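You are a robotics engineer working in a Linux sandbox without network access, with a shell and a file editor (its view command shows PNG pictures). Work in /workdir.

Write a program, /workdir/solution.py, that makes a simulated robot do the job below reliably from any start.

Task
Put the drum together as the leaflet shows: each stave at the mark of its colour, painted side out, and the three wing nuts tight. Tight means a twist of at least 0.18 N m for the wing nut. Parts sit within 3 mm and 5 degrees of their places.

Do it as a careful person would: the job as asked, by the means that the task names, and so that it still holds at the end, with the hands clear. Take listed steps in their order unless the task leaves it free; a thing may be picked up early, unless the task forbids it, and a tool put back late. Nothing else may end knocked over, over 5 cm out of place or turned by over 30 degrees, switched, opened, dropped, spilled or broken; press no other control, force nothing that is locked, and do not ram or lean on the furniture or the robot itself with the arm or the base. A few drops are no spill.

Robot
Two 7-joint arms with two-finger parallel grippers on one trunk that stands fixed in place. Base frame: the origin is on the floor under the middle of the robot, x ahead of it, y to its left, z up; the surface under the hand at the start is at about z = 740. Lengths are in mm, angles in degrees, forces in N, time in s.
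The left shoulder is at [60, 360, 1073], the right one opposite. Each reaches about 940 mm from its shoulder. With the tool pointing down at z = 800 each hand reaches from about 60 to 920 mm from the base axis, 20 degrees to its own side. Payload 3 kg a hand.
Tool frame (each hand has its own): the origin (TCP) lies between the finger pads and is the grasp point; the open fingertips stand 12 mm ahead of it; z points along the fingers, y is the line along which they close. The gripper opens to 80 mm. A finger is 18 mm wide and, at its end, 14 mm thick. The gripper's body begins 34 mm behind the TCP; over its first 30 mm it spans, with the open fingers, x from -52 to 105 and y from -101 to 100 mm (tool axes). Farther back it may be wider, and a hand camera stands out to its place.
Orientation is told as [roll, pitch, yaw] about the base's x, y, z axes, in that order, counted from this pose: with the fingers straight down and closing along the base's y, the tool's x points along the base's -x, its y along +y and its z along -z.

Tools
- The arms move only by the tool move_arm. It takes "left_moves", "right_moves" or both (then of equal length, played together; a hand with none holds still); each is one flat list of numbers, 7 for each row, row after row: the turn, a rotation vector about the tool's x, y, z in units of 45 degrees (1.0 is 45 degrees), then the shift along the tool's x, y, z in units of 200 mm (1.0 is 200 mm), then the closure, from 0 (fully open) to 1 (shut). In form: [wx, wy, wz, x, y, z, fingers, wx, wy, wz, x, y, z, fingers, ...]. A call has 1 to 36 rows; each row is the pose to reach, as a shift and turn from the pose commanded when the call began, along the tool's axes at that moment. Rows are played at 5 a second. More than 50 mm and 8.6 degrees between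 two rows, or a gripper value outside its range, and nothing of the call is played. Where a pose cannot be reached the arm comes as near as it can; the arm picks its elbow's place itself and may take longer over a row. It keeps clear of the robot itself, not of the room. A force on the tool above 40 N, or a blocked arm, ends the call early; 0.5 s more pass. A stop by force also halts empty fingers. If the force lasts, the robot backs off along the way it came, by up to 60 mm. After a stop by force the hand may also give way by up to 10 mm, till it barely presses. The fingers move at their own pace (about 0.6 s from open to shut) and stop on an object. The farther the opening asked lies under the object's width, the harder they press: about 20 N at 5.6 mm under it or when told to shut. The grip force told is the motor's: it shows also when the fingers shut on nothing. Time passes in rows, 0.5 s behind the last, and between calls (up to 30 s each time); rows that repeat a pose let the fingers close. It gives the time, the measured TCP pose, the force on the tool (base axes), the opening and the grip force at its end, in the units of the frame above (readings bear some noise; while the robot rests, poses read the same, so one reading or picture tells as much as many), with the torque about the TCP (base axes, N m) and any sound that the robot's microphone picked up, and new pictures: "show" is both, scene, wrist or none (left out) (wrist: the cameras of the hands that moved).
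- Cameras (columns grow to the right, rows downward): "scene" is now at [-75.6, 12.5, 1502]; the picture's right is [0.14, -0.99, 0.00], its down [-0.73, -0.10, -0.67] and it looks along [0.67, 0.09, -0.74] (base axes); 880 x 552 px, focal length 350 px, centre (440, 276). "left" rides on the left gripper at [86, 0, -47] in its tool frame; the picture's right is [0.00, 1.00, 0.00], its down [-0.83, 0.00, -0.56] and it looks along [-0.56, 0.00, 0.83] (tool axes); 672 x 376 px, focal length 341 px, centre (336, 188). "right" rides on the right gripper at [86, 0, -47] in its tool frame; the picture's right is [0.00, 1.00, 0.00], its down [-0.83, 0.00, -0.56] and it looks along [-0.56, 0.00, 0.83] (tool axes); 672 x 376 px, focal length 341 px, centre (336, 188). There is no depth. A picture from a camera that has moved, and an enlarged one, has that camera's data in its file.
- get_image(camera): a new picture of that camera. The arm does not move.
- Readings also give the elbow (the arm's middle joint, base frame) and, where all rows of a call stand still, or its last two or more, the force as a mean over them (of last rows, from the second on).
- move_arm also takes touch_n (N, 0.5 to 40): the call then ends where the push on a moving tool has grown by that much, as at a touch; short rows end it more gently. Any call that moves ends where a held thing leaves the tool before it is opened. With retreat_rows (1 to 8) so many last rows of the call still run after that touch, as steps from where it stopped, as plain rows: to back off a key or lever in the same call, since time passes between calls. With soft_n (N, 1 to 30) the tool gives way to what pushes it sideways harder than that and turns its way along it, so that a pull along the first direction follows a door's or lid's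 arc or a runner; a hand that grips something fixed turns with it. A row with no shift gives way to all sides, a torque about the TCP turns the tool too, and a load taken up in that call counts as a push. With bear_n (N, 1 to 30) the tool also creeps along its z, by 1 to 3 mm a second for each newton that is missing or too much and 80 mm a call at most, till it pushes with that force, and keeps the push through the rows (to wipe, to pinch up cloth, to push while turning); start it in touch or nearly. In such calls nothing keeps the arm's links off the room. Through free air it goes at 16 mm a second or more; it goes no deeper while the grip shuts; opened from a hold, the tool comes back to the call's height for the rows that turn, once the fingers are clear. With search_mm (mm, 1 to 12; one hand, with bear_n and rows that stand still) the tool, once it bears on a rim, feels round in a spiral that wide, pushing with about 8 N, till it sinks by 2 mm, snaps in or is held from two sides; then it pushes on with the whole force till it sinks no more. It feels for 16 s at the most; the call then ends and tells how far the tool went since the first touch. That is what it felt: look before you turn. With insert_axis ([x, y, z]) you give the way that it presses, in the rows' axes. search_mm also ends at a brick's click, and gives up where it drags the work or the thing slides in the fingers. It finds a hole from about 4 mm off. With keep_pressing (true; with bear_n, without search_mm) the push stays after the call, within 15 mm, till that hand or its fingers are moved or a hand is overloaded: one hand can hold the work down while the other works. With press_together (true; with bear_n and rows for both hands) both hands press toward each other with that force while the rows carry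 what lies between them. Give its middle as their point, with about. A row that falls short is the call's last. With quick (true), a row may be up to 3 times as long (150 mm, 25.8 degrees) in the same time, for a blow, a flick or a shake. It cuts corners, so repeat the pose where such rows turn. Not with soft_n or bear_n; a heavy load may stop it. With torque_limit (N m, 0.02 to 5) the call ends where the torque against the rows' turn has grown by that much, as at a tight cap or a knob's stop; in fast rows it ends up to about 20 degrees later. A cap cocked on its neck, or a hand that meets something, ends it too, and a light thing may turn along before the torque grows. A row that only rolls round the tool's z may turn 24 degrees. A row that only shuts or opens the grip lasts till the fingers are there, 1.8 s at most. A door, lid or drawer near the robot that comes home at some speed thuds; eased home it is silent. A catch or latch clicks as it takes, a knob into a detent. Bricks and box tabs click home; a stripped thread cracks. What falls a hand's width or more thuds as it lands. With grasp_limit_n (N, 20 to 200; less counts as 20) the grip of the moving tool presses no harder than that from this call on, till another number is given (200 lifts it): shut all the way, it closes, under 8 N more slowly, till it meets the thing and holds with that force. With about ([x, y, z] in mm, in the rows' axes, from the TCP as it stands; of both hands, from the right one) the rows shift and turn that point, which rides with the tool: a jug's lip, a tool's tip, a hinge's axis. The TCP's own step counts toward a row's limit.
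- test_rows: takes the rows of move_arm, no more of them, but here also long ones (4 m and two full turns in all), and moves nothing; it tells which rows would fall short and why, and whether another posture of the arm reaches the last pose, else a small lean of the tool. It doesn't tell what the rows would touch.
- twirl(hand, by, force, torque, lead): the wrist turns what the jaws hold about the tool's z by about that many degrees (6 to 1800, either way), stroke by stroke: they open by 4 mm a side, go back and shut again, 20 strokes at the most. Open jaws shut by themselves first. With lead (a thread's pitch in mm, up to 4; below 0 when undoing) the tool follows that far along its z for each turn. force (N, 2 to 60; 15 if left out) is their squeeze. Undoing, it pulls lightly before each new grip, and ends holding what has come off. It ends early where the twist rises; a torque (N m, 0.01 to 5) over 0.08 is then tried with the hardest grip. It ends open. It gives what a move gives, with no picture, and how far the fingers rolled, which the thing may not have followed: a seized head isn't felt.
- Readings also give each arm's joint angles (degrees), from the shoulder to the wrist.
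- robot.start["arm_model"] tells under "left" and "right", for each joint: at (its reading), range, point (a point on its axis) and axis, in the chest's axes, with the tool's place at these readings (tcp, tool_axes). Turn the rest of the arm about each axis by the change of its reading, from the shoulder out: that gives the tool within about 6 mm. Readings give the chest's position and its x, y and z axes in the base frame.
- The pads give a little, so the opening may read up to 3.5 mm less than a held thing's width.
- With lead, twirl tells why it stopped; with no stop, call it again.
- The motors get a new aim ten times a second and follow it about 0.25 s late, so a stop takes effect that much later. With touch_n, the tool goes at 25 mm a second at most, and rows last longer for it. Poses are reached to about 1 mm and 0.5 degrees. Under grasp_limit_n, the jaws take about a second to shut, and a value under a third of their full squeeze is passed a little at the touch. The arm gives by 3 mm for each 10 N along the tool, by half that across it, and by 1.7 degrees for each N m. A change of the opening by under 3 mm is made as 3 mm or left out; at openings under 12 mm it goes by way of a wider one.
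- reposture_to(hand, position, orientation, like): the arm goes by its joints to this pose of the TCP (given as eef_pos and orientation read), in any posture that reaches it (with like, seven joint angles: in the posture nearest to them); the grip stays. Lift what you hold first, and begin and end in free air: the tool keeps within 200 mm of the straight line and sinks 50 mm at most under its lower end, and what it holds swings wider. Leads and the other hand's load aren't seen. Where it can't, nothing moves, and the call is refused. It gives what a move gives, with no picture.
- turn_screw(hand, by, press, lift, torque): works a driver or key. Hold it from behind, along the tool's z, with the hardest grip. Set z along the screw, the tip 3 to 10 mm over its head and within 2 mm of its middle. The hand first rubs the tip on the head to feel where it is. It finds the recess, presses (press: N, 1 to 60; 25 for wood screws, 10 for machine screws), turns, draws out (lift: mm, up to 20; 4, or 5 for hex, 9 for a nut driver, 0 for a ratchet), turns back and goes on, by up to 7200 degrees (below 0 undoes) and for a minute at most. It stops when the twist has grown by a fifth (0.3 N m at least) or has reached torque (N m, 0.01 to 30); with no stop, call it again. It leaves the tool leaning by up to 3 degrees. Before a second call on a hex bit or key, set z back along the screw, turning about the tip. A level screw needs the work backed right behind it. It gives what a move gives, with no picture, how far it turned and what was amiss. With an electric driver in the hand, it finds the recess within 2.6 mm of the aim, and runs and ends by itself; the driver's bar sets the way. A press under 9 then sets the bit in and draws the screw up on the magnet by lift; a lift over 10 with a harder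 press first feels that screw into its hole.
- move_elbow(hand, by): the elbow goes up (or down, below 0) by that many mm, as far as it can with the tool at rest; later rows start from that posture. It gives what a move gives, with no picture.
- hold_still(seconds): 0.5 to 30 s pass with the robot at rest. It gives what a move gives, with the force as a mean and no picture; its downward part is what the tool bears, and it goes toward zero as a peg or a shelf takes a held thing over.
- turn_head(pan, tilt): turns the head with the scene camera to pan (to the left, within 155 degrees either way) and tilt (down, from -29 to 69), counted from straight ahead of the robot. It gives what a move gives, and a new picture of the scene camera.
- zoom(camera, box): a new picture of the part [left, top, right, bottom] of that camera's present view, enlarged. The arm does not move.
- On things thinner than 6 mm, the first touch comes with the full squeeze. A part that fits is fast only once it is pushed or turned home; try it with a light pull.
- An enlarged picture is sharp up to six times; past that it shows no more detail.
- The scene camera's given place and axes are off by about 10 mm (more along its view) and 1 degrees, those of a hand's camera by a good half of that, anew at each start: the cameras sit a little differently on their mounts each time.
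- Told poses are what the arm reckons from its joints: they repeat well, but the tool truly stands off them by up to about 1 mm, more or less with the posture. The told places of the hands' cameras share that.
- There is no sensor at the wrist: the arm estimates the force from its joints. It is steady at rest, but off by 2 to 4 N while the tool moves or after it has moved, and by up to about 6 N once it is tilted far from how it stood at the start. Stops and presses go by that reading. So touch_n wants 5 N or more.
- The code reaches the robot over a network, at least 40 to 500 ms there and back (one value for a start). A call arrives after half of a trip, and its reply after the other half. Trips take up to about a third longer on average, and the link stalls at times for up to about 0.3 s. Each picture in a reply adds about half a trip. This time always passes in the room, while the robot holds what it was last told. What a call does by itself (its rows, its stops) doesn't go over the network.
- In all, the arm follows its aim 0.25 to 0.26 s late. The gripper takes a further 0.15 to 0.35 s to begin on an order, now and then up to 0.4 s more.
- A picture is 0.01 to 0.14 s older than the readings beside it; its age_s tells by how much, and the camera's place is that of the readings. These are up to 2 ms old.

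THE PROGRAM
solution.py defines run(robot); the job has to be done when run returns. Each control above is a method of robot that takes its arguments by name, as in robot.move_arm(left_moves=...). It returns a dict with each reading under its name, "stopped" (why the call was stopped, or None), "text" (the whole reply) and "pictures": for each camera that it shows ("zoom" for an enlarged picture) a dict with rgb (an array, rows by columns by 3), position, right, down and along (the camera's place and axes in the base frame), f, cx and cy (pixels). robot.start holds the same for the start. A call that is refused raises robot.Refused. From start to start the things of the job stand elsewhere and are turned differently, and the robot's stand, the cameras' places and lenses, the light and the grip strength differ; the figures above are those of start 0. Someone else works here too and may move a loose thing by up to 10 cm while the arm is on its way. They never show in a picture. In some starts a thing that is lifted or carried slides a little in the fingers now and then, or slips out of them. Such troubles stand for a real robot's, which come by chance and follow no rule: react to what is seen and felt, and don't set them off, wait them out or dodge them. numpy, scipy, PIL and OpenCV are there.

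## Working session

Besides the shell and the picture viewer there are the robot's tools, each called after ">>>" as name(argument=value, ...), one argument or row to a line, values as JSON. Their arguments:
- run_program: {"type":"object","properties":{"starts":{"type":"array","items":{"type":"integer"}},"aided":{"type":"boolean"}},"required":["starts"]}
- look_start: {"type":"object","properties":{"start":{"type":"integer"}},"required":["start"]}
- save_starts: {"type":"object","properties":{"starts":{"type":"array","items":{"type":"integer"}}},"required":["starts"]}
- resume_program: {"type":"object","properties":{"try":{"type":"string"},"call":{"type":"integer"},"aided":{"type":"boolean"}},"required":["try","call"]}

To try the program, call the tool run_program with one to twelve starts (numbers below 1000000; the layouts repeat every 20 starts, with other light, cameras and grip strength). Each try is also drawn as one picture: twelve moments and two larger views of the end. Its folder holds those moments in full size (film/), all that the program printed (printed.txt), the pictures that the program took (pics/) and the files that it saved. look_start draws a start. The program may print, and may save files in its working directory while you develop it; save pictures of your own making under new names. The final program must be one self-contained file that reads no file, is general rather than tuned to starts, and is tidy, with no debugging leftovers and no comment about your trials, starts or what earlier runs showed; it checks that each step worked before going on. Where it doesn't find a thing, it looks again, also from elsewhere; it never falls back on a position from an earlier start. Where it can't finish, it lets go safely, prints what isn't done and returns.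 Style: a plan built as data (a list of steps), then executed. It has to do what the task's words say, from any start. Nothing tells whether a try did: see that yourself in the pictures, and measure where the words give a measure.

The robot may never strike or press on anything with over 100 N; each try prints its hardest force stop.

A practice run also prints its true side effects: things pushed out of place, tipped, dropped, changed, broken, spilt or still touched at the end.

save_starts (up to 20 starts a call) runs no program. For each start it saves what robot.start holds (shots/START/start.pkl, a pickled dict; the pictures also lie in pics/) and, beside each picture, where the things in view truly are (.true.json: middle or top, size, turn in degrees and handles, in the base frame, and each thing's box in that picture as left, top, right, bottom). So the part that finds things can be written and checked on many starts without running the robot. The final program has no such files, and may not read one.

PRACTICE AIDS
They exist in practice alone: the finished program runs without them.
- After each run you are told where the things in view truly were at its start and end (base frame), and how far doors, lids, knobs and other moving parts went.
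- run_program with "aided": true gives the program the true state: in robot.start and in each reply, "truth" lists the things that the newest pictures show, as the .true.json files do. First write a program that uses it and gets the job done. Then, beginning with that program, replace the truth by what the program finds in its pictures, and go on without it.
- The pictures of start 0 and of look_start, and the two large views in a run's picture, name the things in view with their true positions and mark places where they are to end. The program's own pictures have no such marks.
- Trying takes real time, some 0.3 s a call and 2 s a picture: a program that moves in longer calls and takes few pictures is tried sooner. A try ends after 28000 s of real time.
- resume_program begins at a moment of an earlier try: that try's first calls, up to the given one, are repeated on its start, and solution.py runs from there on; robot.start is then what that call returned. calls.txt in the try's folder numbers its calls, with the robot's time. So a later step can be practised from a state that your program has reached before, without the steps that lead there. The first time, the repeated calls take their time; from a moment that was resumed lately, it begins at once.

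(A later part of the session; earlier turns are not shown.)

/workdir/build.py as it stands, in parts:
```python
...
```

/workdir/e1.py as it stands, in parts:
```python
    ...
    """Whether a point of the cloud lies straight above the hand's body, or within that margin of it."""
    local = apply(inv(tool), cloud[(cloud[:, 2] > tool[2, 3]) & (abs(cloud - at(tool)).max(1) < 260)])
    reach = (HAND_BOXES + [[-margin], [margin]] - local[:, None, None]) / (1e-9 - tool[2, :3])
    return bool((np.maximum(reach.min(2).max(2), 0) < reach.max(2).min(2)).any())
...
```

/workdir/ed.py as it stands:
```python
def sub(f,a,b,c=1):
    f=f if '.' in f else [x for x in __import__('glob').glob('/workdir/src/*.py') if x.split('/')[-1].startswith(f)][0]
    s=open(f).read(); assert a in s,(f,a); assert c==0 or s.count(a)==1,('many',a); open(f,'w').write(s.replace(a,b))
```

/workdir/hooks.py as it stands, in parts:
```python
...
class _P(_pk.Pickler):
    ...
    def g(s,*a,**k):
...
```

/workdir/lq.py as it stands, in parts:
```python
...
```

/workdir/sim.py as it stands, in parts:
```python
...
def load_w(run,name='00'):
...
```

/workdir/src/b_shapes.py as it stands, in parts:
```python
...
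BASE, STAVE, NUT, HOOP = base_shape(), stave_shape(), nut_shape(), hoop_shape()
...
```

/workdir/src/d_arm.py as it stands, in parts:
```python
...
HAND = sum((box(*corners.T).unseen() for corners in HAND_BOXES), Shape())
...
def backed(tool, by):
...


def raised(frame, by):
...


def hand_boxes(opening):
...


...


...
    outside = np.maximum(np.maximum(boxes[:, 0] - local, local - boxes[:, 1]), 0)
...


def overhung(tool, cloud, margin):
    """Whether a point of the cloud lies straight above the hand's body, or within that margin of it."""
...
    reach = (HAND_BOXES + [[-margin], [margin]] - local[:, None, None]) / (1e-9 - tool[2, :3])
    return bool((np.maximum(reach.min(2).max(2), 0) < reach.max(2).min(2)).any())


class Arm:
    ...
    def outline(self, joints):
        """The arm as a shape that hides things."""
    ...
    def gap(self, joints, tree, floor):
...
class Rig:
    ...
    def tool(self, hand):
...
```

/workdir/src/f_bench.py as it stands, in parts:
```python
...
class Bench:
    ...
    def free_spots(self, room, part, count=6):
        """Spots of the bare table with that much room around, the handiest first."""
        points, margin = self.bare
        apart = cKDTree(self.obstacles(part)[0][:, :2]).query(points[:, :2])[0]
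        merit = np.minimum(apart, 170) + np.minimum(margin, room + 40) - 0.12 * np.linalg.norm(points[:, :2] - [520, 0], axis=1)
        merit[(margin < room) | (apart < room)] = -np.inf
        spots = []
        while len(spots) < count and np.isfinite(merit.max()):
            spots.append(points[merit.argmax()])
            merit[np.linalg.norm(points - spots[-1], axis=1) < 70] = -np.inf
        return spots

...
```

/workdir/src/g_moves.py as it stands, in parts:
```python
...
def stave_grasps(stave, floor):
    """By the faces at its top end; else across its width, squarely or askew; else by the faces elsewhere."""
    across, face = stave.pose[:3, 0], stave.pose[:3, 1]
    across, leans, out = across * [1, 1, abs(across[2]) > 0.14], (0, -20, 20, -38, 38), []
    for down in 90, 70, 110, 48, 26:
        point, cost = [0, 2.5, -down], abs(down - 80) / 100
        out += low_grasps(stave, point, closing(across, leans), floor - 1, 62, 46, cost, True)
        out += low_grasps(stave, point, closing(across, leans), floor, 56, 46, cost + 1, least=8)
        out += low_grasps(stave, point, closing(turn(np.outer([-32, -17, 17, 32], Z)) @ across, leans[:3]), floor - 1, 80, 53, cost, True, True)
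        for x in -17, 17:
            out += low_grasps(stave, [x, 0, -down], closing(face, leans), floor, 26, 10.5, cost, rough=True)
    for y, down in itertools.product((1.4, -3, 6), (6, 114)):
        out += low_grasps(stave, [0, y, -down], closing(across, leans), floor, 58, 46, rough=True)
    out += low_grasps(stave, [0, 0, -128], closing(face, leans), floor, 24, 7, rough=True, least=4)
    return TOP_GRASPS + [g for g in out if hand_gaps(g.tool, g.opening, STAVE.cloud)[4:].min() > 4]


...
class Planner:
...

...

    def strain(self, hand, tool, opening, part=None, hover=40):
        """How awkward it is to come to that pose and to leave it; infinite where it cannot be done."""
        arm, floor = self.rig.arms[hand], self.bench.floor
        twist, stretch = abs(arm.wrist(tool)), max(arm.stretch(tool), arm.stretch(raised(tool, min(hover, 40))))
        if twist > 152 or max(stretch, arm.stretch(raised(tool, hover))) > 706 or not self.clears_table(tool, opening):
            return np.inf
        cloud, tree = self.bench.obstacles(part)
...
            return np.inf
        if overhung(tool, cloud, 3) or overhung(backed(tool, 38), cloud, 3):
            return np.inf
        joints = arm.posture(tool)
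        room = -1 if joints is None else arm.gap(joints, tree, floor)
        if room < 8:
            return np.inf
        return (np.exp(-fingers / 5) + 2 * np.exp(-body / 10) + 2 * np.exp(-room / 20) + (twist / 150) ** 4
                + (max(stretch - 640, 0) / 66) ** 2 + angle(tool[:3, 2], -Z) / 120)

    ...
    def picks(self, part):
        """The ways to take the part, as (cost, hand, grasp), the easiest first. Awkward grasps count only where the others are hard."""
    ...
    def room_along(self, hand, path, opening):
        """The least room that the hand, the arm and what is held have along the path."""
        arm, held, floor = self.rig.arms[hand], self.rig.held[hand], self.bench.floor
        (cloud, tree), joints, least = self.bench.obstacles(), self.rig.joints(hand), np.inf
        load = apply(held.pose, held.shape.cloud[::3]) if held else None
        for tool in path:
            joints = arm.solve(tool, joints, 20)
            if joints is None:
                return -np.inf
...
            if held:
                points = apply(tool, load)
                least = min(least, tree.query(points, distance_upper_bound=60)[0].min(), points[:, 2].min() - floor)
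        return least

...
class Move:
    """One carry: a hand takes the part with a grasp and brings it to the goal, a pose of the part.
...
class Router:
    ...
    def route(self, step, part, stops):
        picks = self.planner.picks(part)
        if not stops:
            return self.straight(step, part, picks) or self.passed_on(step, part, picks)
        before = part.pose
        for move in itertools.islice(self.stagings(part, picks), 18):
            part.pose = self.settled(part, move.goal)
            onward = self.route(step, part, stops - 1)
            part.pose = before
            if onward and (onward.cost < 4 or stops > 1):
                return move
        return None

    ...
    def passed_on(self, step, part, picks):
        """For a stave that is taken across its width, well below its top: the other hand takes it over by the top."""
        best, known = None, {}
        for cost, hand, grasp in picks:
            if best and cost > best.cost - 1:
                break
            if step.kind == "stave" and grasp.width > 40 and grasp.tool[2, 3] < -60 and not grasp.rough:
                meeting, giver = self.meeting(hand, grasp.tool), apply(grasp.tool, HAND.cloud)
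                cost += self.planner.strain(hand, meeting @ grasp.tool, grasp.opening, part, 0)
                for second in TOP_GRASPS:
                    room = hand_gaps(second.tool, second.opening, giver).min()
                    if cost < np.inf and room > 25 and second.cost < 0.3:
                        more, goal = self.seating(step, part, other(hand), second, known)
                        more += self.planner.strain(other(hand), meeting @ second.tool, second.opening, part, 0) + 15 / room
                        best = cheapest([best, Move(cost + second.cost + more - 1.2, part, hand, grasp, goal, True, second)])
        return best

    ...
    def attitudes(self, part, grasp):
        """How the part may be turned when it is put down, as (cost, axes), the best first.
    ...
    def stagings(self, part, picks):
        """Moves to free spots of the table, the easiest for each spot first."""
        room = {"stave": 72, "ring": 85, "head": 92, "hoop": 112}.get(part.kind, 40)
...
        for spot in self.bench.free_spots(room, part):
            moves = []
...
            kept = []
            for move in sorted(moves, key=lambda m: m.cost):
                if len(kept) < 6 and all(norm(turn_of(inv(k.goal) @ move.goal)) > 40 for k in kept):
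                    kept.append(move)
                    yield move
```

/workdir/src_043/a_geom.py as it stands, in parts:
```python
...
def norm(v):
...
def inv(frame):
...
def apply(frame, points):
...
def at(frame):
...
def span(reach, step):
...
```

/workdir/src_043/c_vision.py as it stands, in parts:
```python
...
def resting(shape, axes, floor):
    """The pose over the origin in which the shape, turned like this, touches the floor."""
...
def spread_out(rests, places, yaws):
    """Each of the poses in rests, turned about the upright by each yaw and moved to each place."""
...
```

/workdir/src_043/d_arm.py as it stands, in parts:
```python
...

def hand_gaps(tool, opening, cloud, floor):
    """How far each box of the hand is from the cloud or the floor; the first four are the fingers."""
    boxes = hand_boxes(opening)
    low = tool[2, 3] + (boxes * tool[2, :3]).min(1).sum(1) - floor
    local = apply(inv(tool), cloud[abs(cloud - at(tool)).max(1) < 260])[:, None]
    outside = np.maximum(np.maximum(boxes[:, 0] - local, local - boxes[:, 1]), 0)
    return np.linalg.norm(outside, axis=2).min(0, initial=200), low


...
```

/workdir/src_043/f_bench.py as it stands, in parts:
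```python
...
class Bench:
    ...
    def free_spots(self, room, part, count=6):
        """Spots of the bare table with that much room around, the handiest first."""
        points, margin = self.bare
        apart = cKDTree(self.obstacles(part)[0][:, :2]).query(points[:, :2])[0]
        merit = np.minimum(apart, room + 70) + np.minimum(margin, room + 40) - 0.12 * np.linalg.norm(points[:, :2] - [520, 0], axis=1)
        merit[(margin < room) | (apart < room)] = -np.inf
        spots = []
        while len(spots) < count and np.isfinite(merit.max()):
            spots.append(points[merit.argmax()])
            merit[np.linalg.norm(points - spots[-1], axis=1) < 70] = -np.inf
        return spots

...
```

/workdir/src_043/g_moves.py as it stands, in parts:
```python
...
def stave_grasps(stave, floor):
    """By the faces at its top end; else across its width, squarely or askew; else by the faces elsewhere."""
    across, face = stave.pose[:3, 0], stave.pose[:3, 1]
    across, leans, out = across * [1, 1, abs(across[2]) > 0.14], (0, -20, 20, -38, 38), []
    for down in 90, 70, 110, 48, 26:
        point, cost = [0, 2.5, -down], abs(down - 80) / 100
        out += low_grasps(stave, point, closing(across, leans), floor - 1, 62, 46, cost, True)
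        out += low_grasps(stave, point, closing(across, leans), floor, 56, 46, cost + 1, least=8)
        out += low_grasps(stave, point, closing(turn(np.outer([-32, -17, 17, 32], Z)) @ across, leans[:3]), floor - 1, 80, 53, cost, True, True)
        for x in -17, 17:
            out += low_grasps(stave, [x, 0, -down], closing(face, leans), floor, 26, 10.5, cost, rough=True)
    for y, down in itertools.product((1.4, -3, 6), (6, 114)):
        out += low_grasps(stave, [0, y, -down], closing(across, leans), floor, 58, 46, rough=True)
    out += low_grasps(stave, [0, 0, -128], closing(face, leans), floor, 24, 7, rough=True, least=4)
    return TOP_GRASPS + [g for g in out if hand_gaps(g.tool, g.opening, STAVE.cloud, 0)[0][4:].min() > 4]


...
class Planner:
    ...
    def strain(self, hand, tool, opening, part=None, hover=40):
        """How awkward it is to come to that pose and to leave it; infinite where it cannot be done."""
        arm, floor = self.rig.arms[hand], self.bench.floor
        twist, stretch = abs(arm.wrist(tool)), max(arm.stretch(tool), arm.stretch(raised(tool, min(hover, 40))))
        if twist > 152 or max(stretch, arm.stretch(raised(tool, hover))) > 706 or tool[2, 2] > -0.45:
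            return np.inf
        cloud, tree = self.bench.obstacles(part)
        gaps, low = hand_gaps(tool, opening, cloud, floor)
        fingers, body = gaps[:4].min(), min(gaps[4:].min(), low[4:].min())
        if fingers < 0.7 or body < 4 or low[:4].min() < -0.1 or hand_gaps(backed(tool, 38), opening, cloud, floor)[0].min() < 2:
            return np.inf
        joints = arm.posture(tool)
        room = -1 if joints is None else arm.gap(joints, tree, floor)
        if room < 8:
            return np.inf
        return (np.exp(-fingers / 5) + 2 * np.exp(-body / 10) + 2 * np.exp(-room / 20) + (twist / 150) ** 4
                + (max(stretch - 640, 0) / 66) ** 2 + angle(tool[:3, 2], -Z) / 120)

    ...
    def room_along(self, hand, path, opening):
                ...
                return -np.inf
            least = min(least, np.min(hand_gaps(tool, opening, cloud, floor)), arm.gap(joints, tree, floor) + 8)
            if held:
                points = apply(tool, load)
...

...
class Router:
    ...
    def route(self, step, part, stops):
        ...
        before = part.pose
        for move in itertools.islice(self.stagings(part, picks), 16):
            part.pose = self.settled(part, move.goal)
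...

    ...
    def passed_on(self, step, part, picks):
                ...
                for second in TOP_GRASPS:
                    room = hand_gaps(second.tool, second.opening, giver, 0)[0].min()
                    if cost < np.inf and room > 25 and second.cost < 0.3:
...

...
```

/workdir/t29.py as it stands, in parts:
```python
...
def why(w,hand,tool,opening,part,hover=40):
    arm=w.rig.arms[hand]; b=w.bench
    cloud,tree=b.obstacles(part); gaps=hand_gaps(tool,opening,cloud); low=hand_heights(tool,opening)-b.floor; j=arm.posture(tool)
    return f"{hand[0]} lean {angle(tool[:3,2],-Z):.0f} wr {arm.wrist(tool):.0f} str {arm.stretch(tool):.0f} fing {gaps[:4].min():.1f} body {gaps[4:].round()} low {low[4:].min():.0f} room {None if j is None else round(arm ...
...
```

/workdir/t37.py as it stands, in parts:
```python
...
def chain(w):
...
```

```bash
cd /workdir && cat > e2.py <<'EOF'
from ed import sub
sub('d_','''def hand_gaps(tool, opening, cloud, floor):
    """How far each box of the hand is from the cloud or the floor; the first four are the fingers."""
    boxes = hand_boxes(opening)
    low = tool[2, 3] + (boxes * tool[2, :3]).min(1).sum(1) - floor
    local = apply(inv(tool), cloud[abs(cloud - at(tool)).max(1) < 260])[:, None]
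    outside = np.maximum(np.maximum(boxes[:, 0] - local, local - boxes[:, 1]), 0)
    return np.linalg.norm(outside, axis=2).min(0, initial=200), low
''','''def hand_heights(tool, opening):
    """How low each box of the hand reaches; the first four are the fingers."""
    return tool[2, 3] + (hand_boxes(opening) * tool[2, :3]).min(1).sum(1)


def hand_gaps(tool, opening, cloud, most=45):
    """How far each box of the hand is from the cloud."""
    boxes, local = hand_boxes(opening), apply(inv(tool), cloud)
    local = local[((local > boxes.min((0, 1)) - most) & (local < boxes.max((0, 1)) + most)).all(1), None]
    outside = np.maximum(np.maximum(boxes[:, 0] - local, local - boxes[:, 1]), 0)
    return np.sqrt(np.einsum("ijk,ijk->ij", outside, outside).min(0, initial=most ** 2))
''')
sub('d_','''    local = apply(inv(tool), cloud[(cloud[:, 2] > tool[2, 3]) & (abs(cloud - at(tool)).max(1) < 260)])
''','''    outline = apply(tool, HAND.cloud[::9])
    near = (cloud > outline.min(0) - margin - 15).all(1) & (cloud[:, :2] < outline[:, :2].max(0) + margin + 15).all(1)
    local = apply(inv(tool), cloud[near])
''')
sub('g_','hand_gaps(g.tool, g.opening, STAVE.cloud, 0)[0][4:].min() > 4','hand_gaps(g.tool, g.opening, STAVE.cloud)[4:].min() > 4')
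sub('g_','''    def strain(self, hand''','''    def clears_table(self, tool, opening):
        low = hand_heights(tool, opening) - self.bench.floor
        return tool[2, 2] < -0.45 and low[:4].min() > -0.1 and low[4:].min() > 4

    def strain(self, hand''')
sub('g_','''> 706 or tool[2, 2] > -0.45:''','''> 706 or not self.clears_table(tool, opening):''')
sub('g_','''        gaps, low = hand_gaps(tool, opening, cloud, floor)
        fingers, body = gaps[:4].min(), min(gaps[4:].min(), low[4:].min())
        if fingers < 0.7 or body < 4 or low[:4].min() < -0.1 or hand_gaps(backed(tool, 38), opening, cloud, floor)[0].min() < 2:
''','''        gaps = hand_gaps(tool, opening, cloud)
        fingers, body = gaps[:4].min(), min(gaps[4:].min(), hand_heights(tool, opening)[4:].min() - floor)
        if fingers < 0.7 or body < 4 or hand_gaps(backed(tool, 38), opening, cloud, 3).min() < 2:
''')
sub('g_','''            least = min(least, np.min(hand_gaps(tool, opening, cloud, floor)), arm.gap(joints, tree, floor) + 8)
''','''            least = min(least, *hand_gaps(tool, opening, cloud), *hand_heights(tool, opening) - floor, arm.gap(joints, tree, floor) + 8)
''')
sub('g_','hand_gaps(second.tool, second.opening, giver, 0)[0].min()','hand_gaps(second.tool, second.opening, giver).min()')
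sub('g_','''        for spot in self.bench.free_spots(room, part):
            moves = []
            for cost, hand, grasp in picks[:14]:
                for more, axes in self.attitudes(part, grasp):
                    if not any(m.cost < cost + more - 1.5 for m in moves):
                        for goal in spread_out(resting(part.shape, axes, self.bench.floor), spot[None], span(180, 45)[1:]):
                            strain = self.planner.strain(hand, raised(goal @ grasp.tool, 1), grasp.opening, part)
                            moves += [Move(cost + more + strain, part, hand, grasp, goal, False)] if strain < np.inf else []
            kept = []
            for move in sorted(moves, key=lambda m: m.cost):
                if len(kept) < 4 and''','''        ways = [Move(cost + more, part, hand, grasp, resting(part.shape, axes, self.bench.floor), False)
                for cost, hand, grasp in picks[:60] for more, axes in self.attitudes(part, grasp)]
        ways = [w for w in ways if self.planner.clears_table(raised(w.goal @ w.grasp.tool, 1), w.grasp.opening)]
        for spot in self.bench.free_spots(room, part):
            moves = []
            for way in sorted(ways, key=lambda w: w.cost)[:24]:
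                if not any(m.cost < way.cost - 1 for m in moves):
                    for goal in spread_out(way.goal, spot[None], span(180, 45)[1:]):
                        strain = self.planner.strain(way.hand, raised(goal @ way.grasp.tool, 1), way.grasp.opening, part)
                        moves += [Move(way.cost + strain, part, way.hand, way.grasp, goal, False)] if strain < np.inf else []
            kept = []
            for move in sorted(moves, key=lambda m: m.cost):
                if len(kept) < 6 and''')
sub('g_','itertools.islice(self.stagings(part, picks), 16)','itertools.islice(self.stagings(part, picks), 18)')
sub('f_','np.minimum(apart, room + 70)','np.minimum(apart, 170)')
sub('t29.py','gaps,low=hand_gaps(tool,opening,cloud,b.floor)','gaps=hand_gaps(tool,opening,cloud); low=hand_heights(tool,opening)-b.floor')
EOF
python e2.py; cat > t49.py <<'EOF'
from t37 import *
R,w=load_w('043_start121','17_0530'); chain(w)
R,w=load_w('043_start121','17_0453'); chain(w)
R,w=load_w('043_start135','14_0382'); chain(w)
EOF
timeout 560 python t49.py
```

```text
   nut 8.5 left grasp [-7. -0. 12.] [0.9 0.  0.5]  ('stage', [416.0, -183.0, 749.0], -0.0) 3
   nut 5.1 left grasp [-10.  -0.  13.] [ 1.   0.  -0.1]  ('stage', [415.0, -177.0, 745.0], 0.83) 0
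   nut 0.4 right grasp [ 0.  0. 19.] [-0. -0. -1.]  seat 0
   nut 4.9 right grasp [-5.  0. 18.] [ 1. -0. -0.]  ('stage', [418.0, -170.0, 745.0], 0.83) 0
   nut 0.4 right grasp [ 0.  0. 19.] [-0.  0. -1.]  seat 0
   buffer 3.0 right grasp [-2. -1. 20.] [ 0.5 -0.  -0.9] rough ('stage', [465.0, -125.0, 739.0], 1.0) 7
   buffer 0.6 right grasp [-0.  0. 14.] [ 0.  0. -1.]  seat 1
```

```bash
cd /workdir && python build.py state=runs/043_start121/state_17_0530.bin stop=18
```

```text
2340 lines
```

>>> resume_program(
  try="runs/043_start121",
  call=530,
)

```text
start 121: the program ran to its end; ended at 1091 s after 62 calls; force stops 0; side effects: none; picture: runs/045_start121/film.png
truly, at the start (base frame, mm): drum base middle [598.0, 55.0, 840.0], turned -90.0 degrees; red stave middle [635.0, 384.0, 814.0], turned -92.0 degrees; white stave middle [678.0, 304.0, 814.0], turned -92.0 degrees; blue stave middle [721.0, 225.0, 814.0], turned -92.0 degrees; red stave middle [676.0, 226.0, 814.0], turned -92.0 degrees; white stave middle [727.0, 381.0, 814.0], turned -92.0 degrees; blue stave middle [632.0, 306.0, 814.0], turned -92.0 degrees; red stave middle [724.0, 303.0, 814.0], turned -92.0 degrees; white stave middle [630.0, 228.0, 814.0], turned -92.0 degrees; blue stave middle [681.0, 382.0, 814.0], turned -92.0 degrees; bearing ring middle [477.0, -169.0, 750.0], turned 93.0 degrees; drum head middle [675.0, -150.0, 751.0], turned -90.0 degrees; tension hoop middle [483.0, 323.0, 748.0], turned -90.0 degrees; buffer middle [482.0, -291.0, 746.0], turned -161.0 degrees; buffer middle [401.0, -306.0, 746.0], turned -173.0 degrees; buffer middle [523.0, -333.0, 746.0], turned 19.0 degrees
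truly, at the end (base frame, mm): drum base middle [598.0, 55.0, 840.0], turned -90.0 degrees; white stave middle [534.0, 14.0, 820.0], turned -52.0 degrees; blue stave middle [535.0, 96.0, 820.0], turned -131.0 degrees; blue stave middle [573.0, -9.0, 820.0], turned -10.0 degrees; red stave middle [519.0, 55.0, 820.0], turned -91.0 degrees; white stave middle [574.0, 118.0, 820.0], turned -170.0 degrees; bearing ring middle [585.0, 55.0, 889.0], turned 47.0 degrees; drum head middle [586.0, 55.0, 905.0], turned -75.0 degrees; tension hoop middle [598.0, 56.0, 911.0], turned -90.0 degrees; buffer middle [534.0, -31.0, 925.0], turned -125.0 degrees; buffer middle [684.0, 54.0, 925.0], turned -123.0 degrees; buffer middle [536.0, 140.0, 925.0], turned 42.0 degrees; wing nut middle [535.0, 141.0, 948.0], turned -116.0 degrees; wing nut middle [683.0, 54.0, 948.0], turned -146.0 degrees; wing nut middle [534.0, -31.0, 948.0], turned 35.0 degrees; red lunch pot middle [446.0, 670.0, 767.0], turned -90.0 degrees
```

```bash
cd /workdir && python lq.py 045_start121 "step 17" 40; python build.py state=runs/043_start135/state_14_0382.bin stop=15
```

```text
== step 17 nut call 530 t 975.5
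first_move nut [414 -78 753 -67 102 41] 8.48 left grasp [-7 -0 12 154 0 -93] ('stage' [416 -183 749 -52 79 52]) (3.4s)
spot nut 0.63 at [413.55 -78.38 752.76] moved [0.02 -0.12 0.11] [-0.04 0.12 -0.27] (0.1s)
first_move nut [417 -182 753 -67 101 41] 5.06 left grasp [-10 -0 13 124 0 -130] ('stage' [415 -177 745 -7 34 21]) (0.5s)
spot nut 0.19 at [420.02 -179.98 752.63] moved [3.21 2.47 0.02] [-1.12 -0.28 39.6] (0.1s)
first_move nut [414 -182 748 -63 68 38] 2.21 left grasp [-6 -2 15 108 18 -125] ('stage' [415 -177 745 -12 32 4]) (0.4s)
spot nut 0.73 at [414.07 -182.07 748.45] moved [-0.1 -0.2 -0] [-0.31 0 -0.02] (0.1s)
first_move nut [420 -175 740 -0 0 4] 0.48 right grasp [0 -0 19 0 -0 0] seat (0.3s)
spot nut 0.75 at [413.1 -177.23 739.59] moved [-6.9 -2.23 -0.49] [0.29 -0.86 -0.01] (0.1s)
first_move nut [413 -177 740 0 -0 4] 0.48 right grasp [0 -0 19 -0 0 -0] seat (0.3s)
spot nut 0.74 at [413.34 -176.76 739.46] moved [0.24 0.47 -0.13] [0.24 -0.69 0.06] (0.1s)
spot nut 0.73 at [533.4 -30.65 935.7] moved [0.3 -0.16 0.28] [-0.26 -0.34 0.38] (0.1s)
== step 18 running down of the nuts call 592 t 1090.8
cpu 8.613874823

2340 lines
```

>>> resume_program(
  try="runs/043_start135",
  call=382,
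)

```text
start 135: the program ran to its end; ended at 727 s after 36 calls; force stops 0; side effects: none; picture: runs/046_start135/film.png
truly, at the start (base frame, mm): drum base middle [644.0, 105.0, 840.0], turned -90.0 degrees; red stave middle [664.0, 448.0, 814.0], turned -84.0 degrees; white stave middle [718.0, 376.0, 814.0], turned -84.0 degrees; blue stave middle [773.0, 303.0, 814.0], turned -84.0 degrees; red stave middle [727.0, 298.0, 814.0], turned -84.0 degrees; white stave middle [755.0, 458.0, 814.0], turned -84.0 degrees; blue stave middle [672.0, 371.0, 814.0], turned -84.0 degrees; red stave middle [764.0, 381.0, 814.0], turned -84.0 degrees; white stave middle [681.0, 293.0, 814.0], turned -84.0 degrees; blue stave middle [710.0, 453.0, 814.0], turned -84.0 degrees; bearing ring middle [534.0, -104.0, 750.0], turned -89.0 degrees; drum head middle [722.0, -104.0, 751.0], turned -86.0 degrees; tension hoop middle [540.0, 362.0, 748.0], turned -59.0 degrees; buffer middle [532.0, -219.0, 746.0], turned 132.0 degrees; buffer middle [516.0, 65.0, 746.0], turned -76.0 degrees; buffer middle [422.0, -204.0, 746.0], turned 179.0 degrees
truly, at the end (base frame, mm): drum base middle [644.0, 105.0, 840.0], turned -90.0 degrees; white stave middle [581.0, 64.0, 820.0], turned -50.0 degrees; blue stave middle [581.0, 146.0, 820.0], turned -130.0 degrees; red stave middle [662.0, 49.0, 820.0], turned 30.0 degrees; blue stave middle [619.0, 42.0, 820.0], turned -10.0 degrees; red stave middle [566.0, 105.0, 820.0], turned -90.0 degrees; white stave middle [619.0, 169.0, 820.0], turned -171.0 degrees; bearing ring middle [632.0, 105.0, 890.0], turned -58.0 degrees; drum head middle [632.0, 106.0, 905.0], turned -129.0 degrees; tension hoop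 middle [644.0, 106.0, 911.0], turned -90.0 degrees; buffer middle [729.0, 105.0, 925.0], turned 146.0 degrees; buffer middle [580.0, 19.0, 925.0], turned -61.0 degrees; buffer middle [581.0, 191.0, 925.0], turned -161.0 degrees; wing nut middle [610.0, -246.0, 748.0], turned 103.0 degrees; wing nut middle [697.0, -241.0, 752.0], turned -77.0 degrees; wing nut middle [885.0, -177.0, 748.0], turned -113.0 degrees
```

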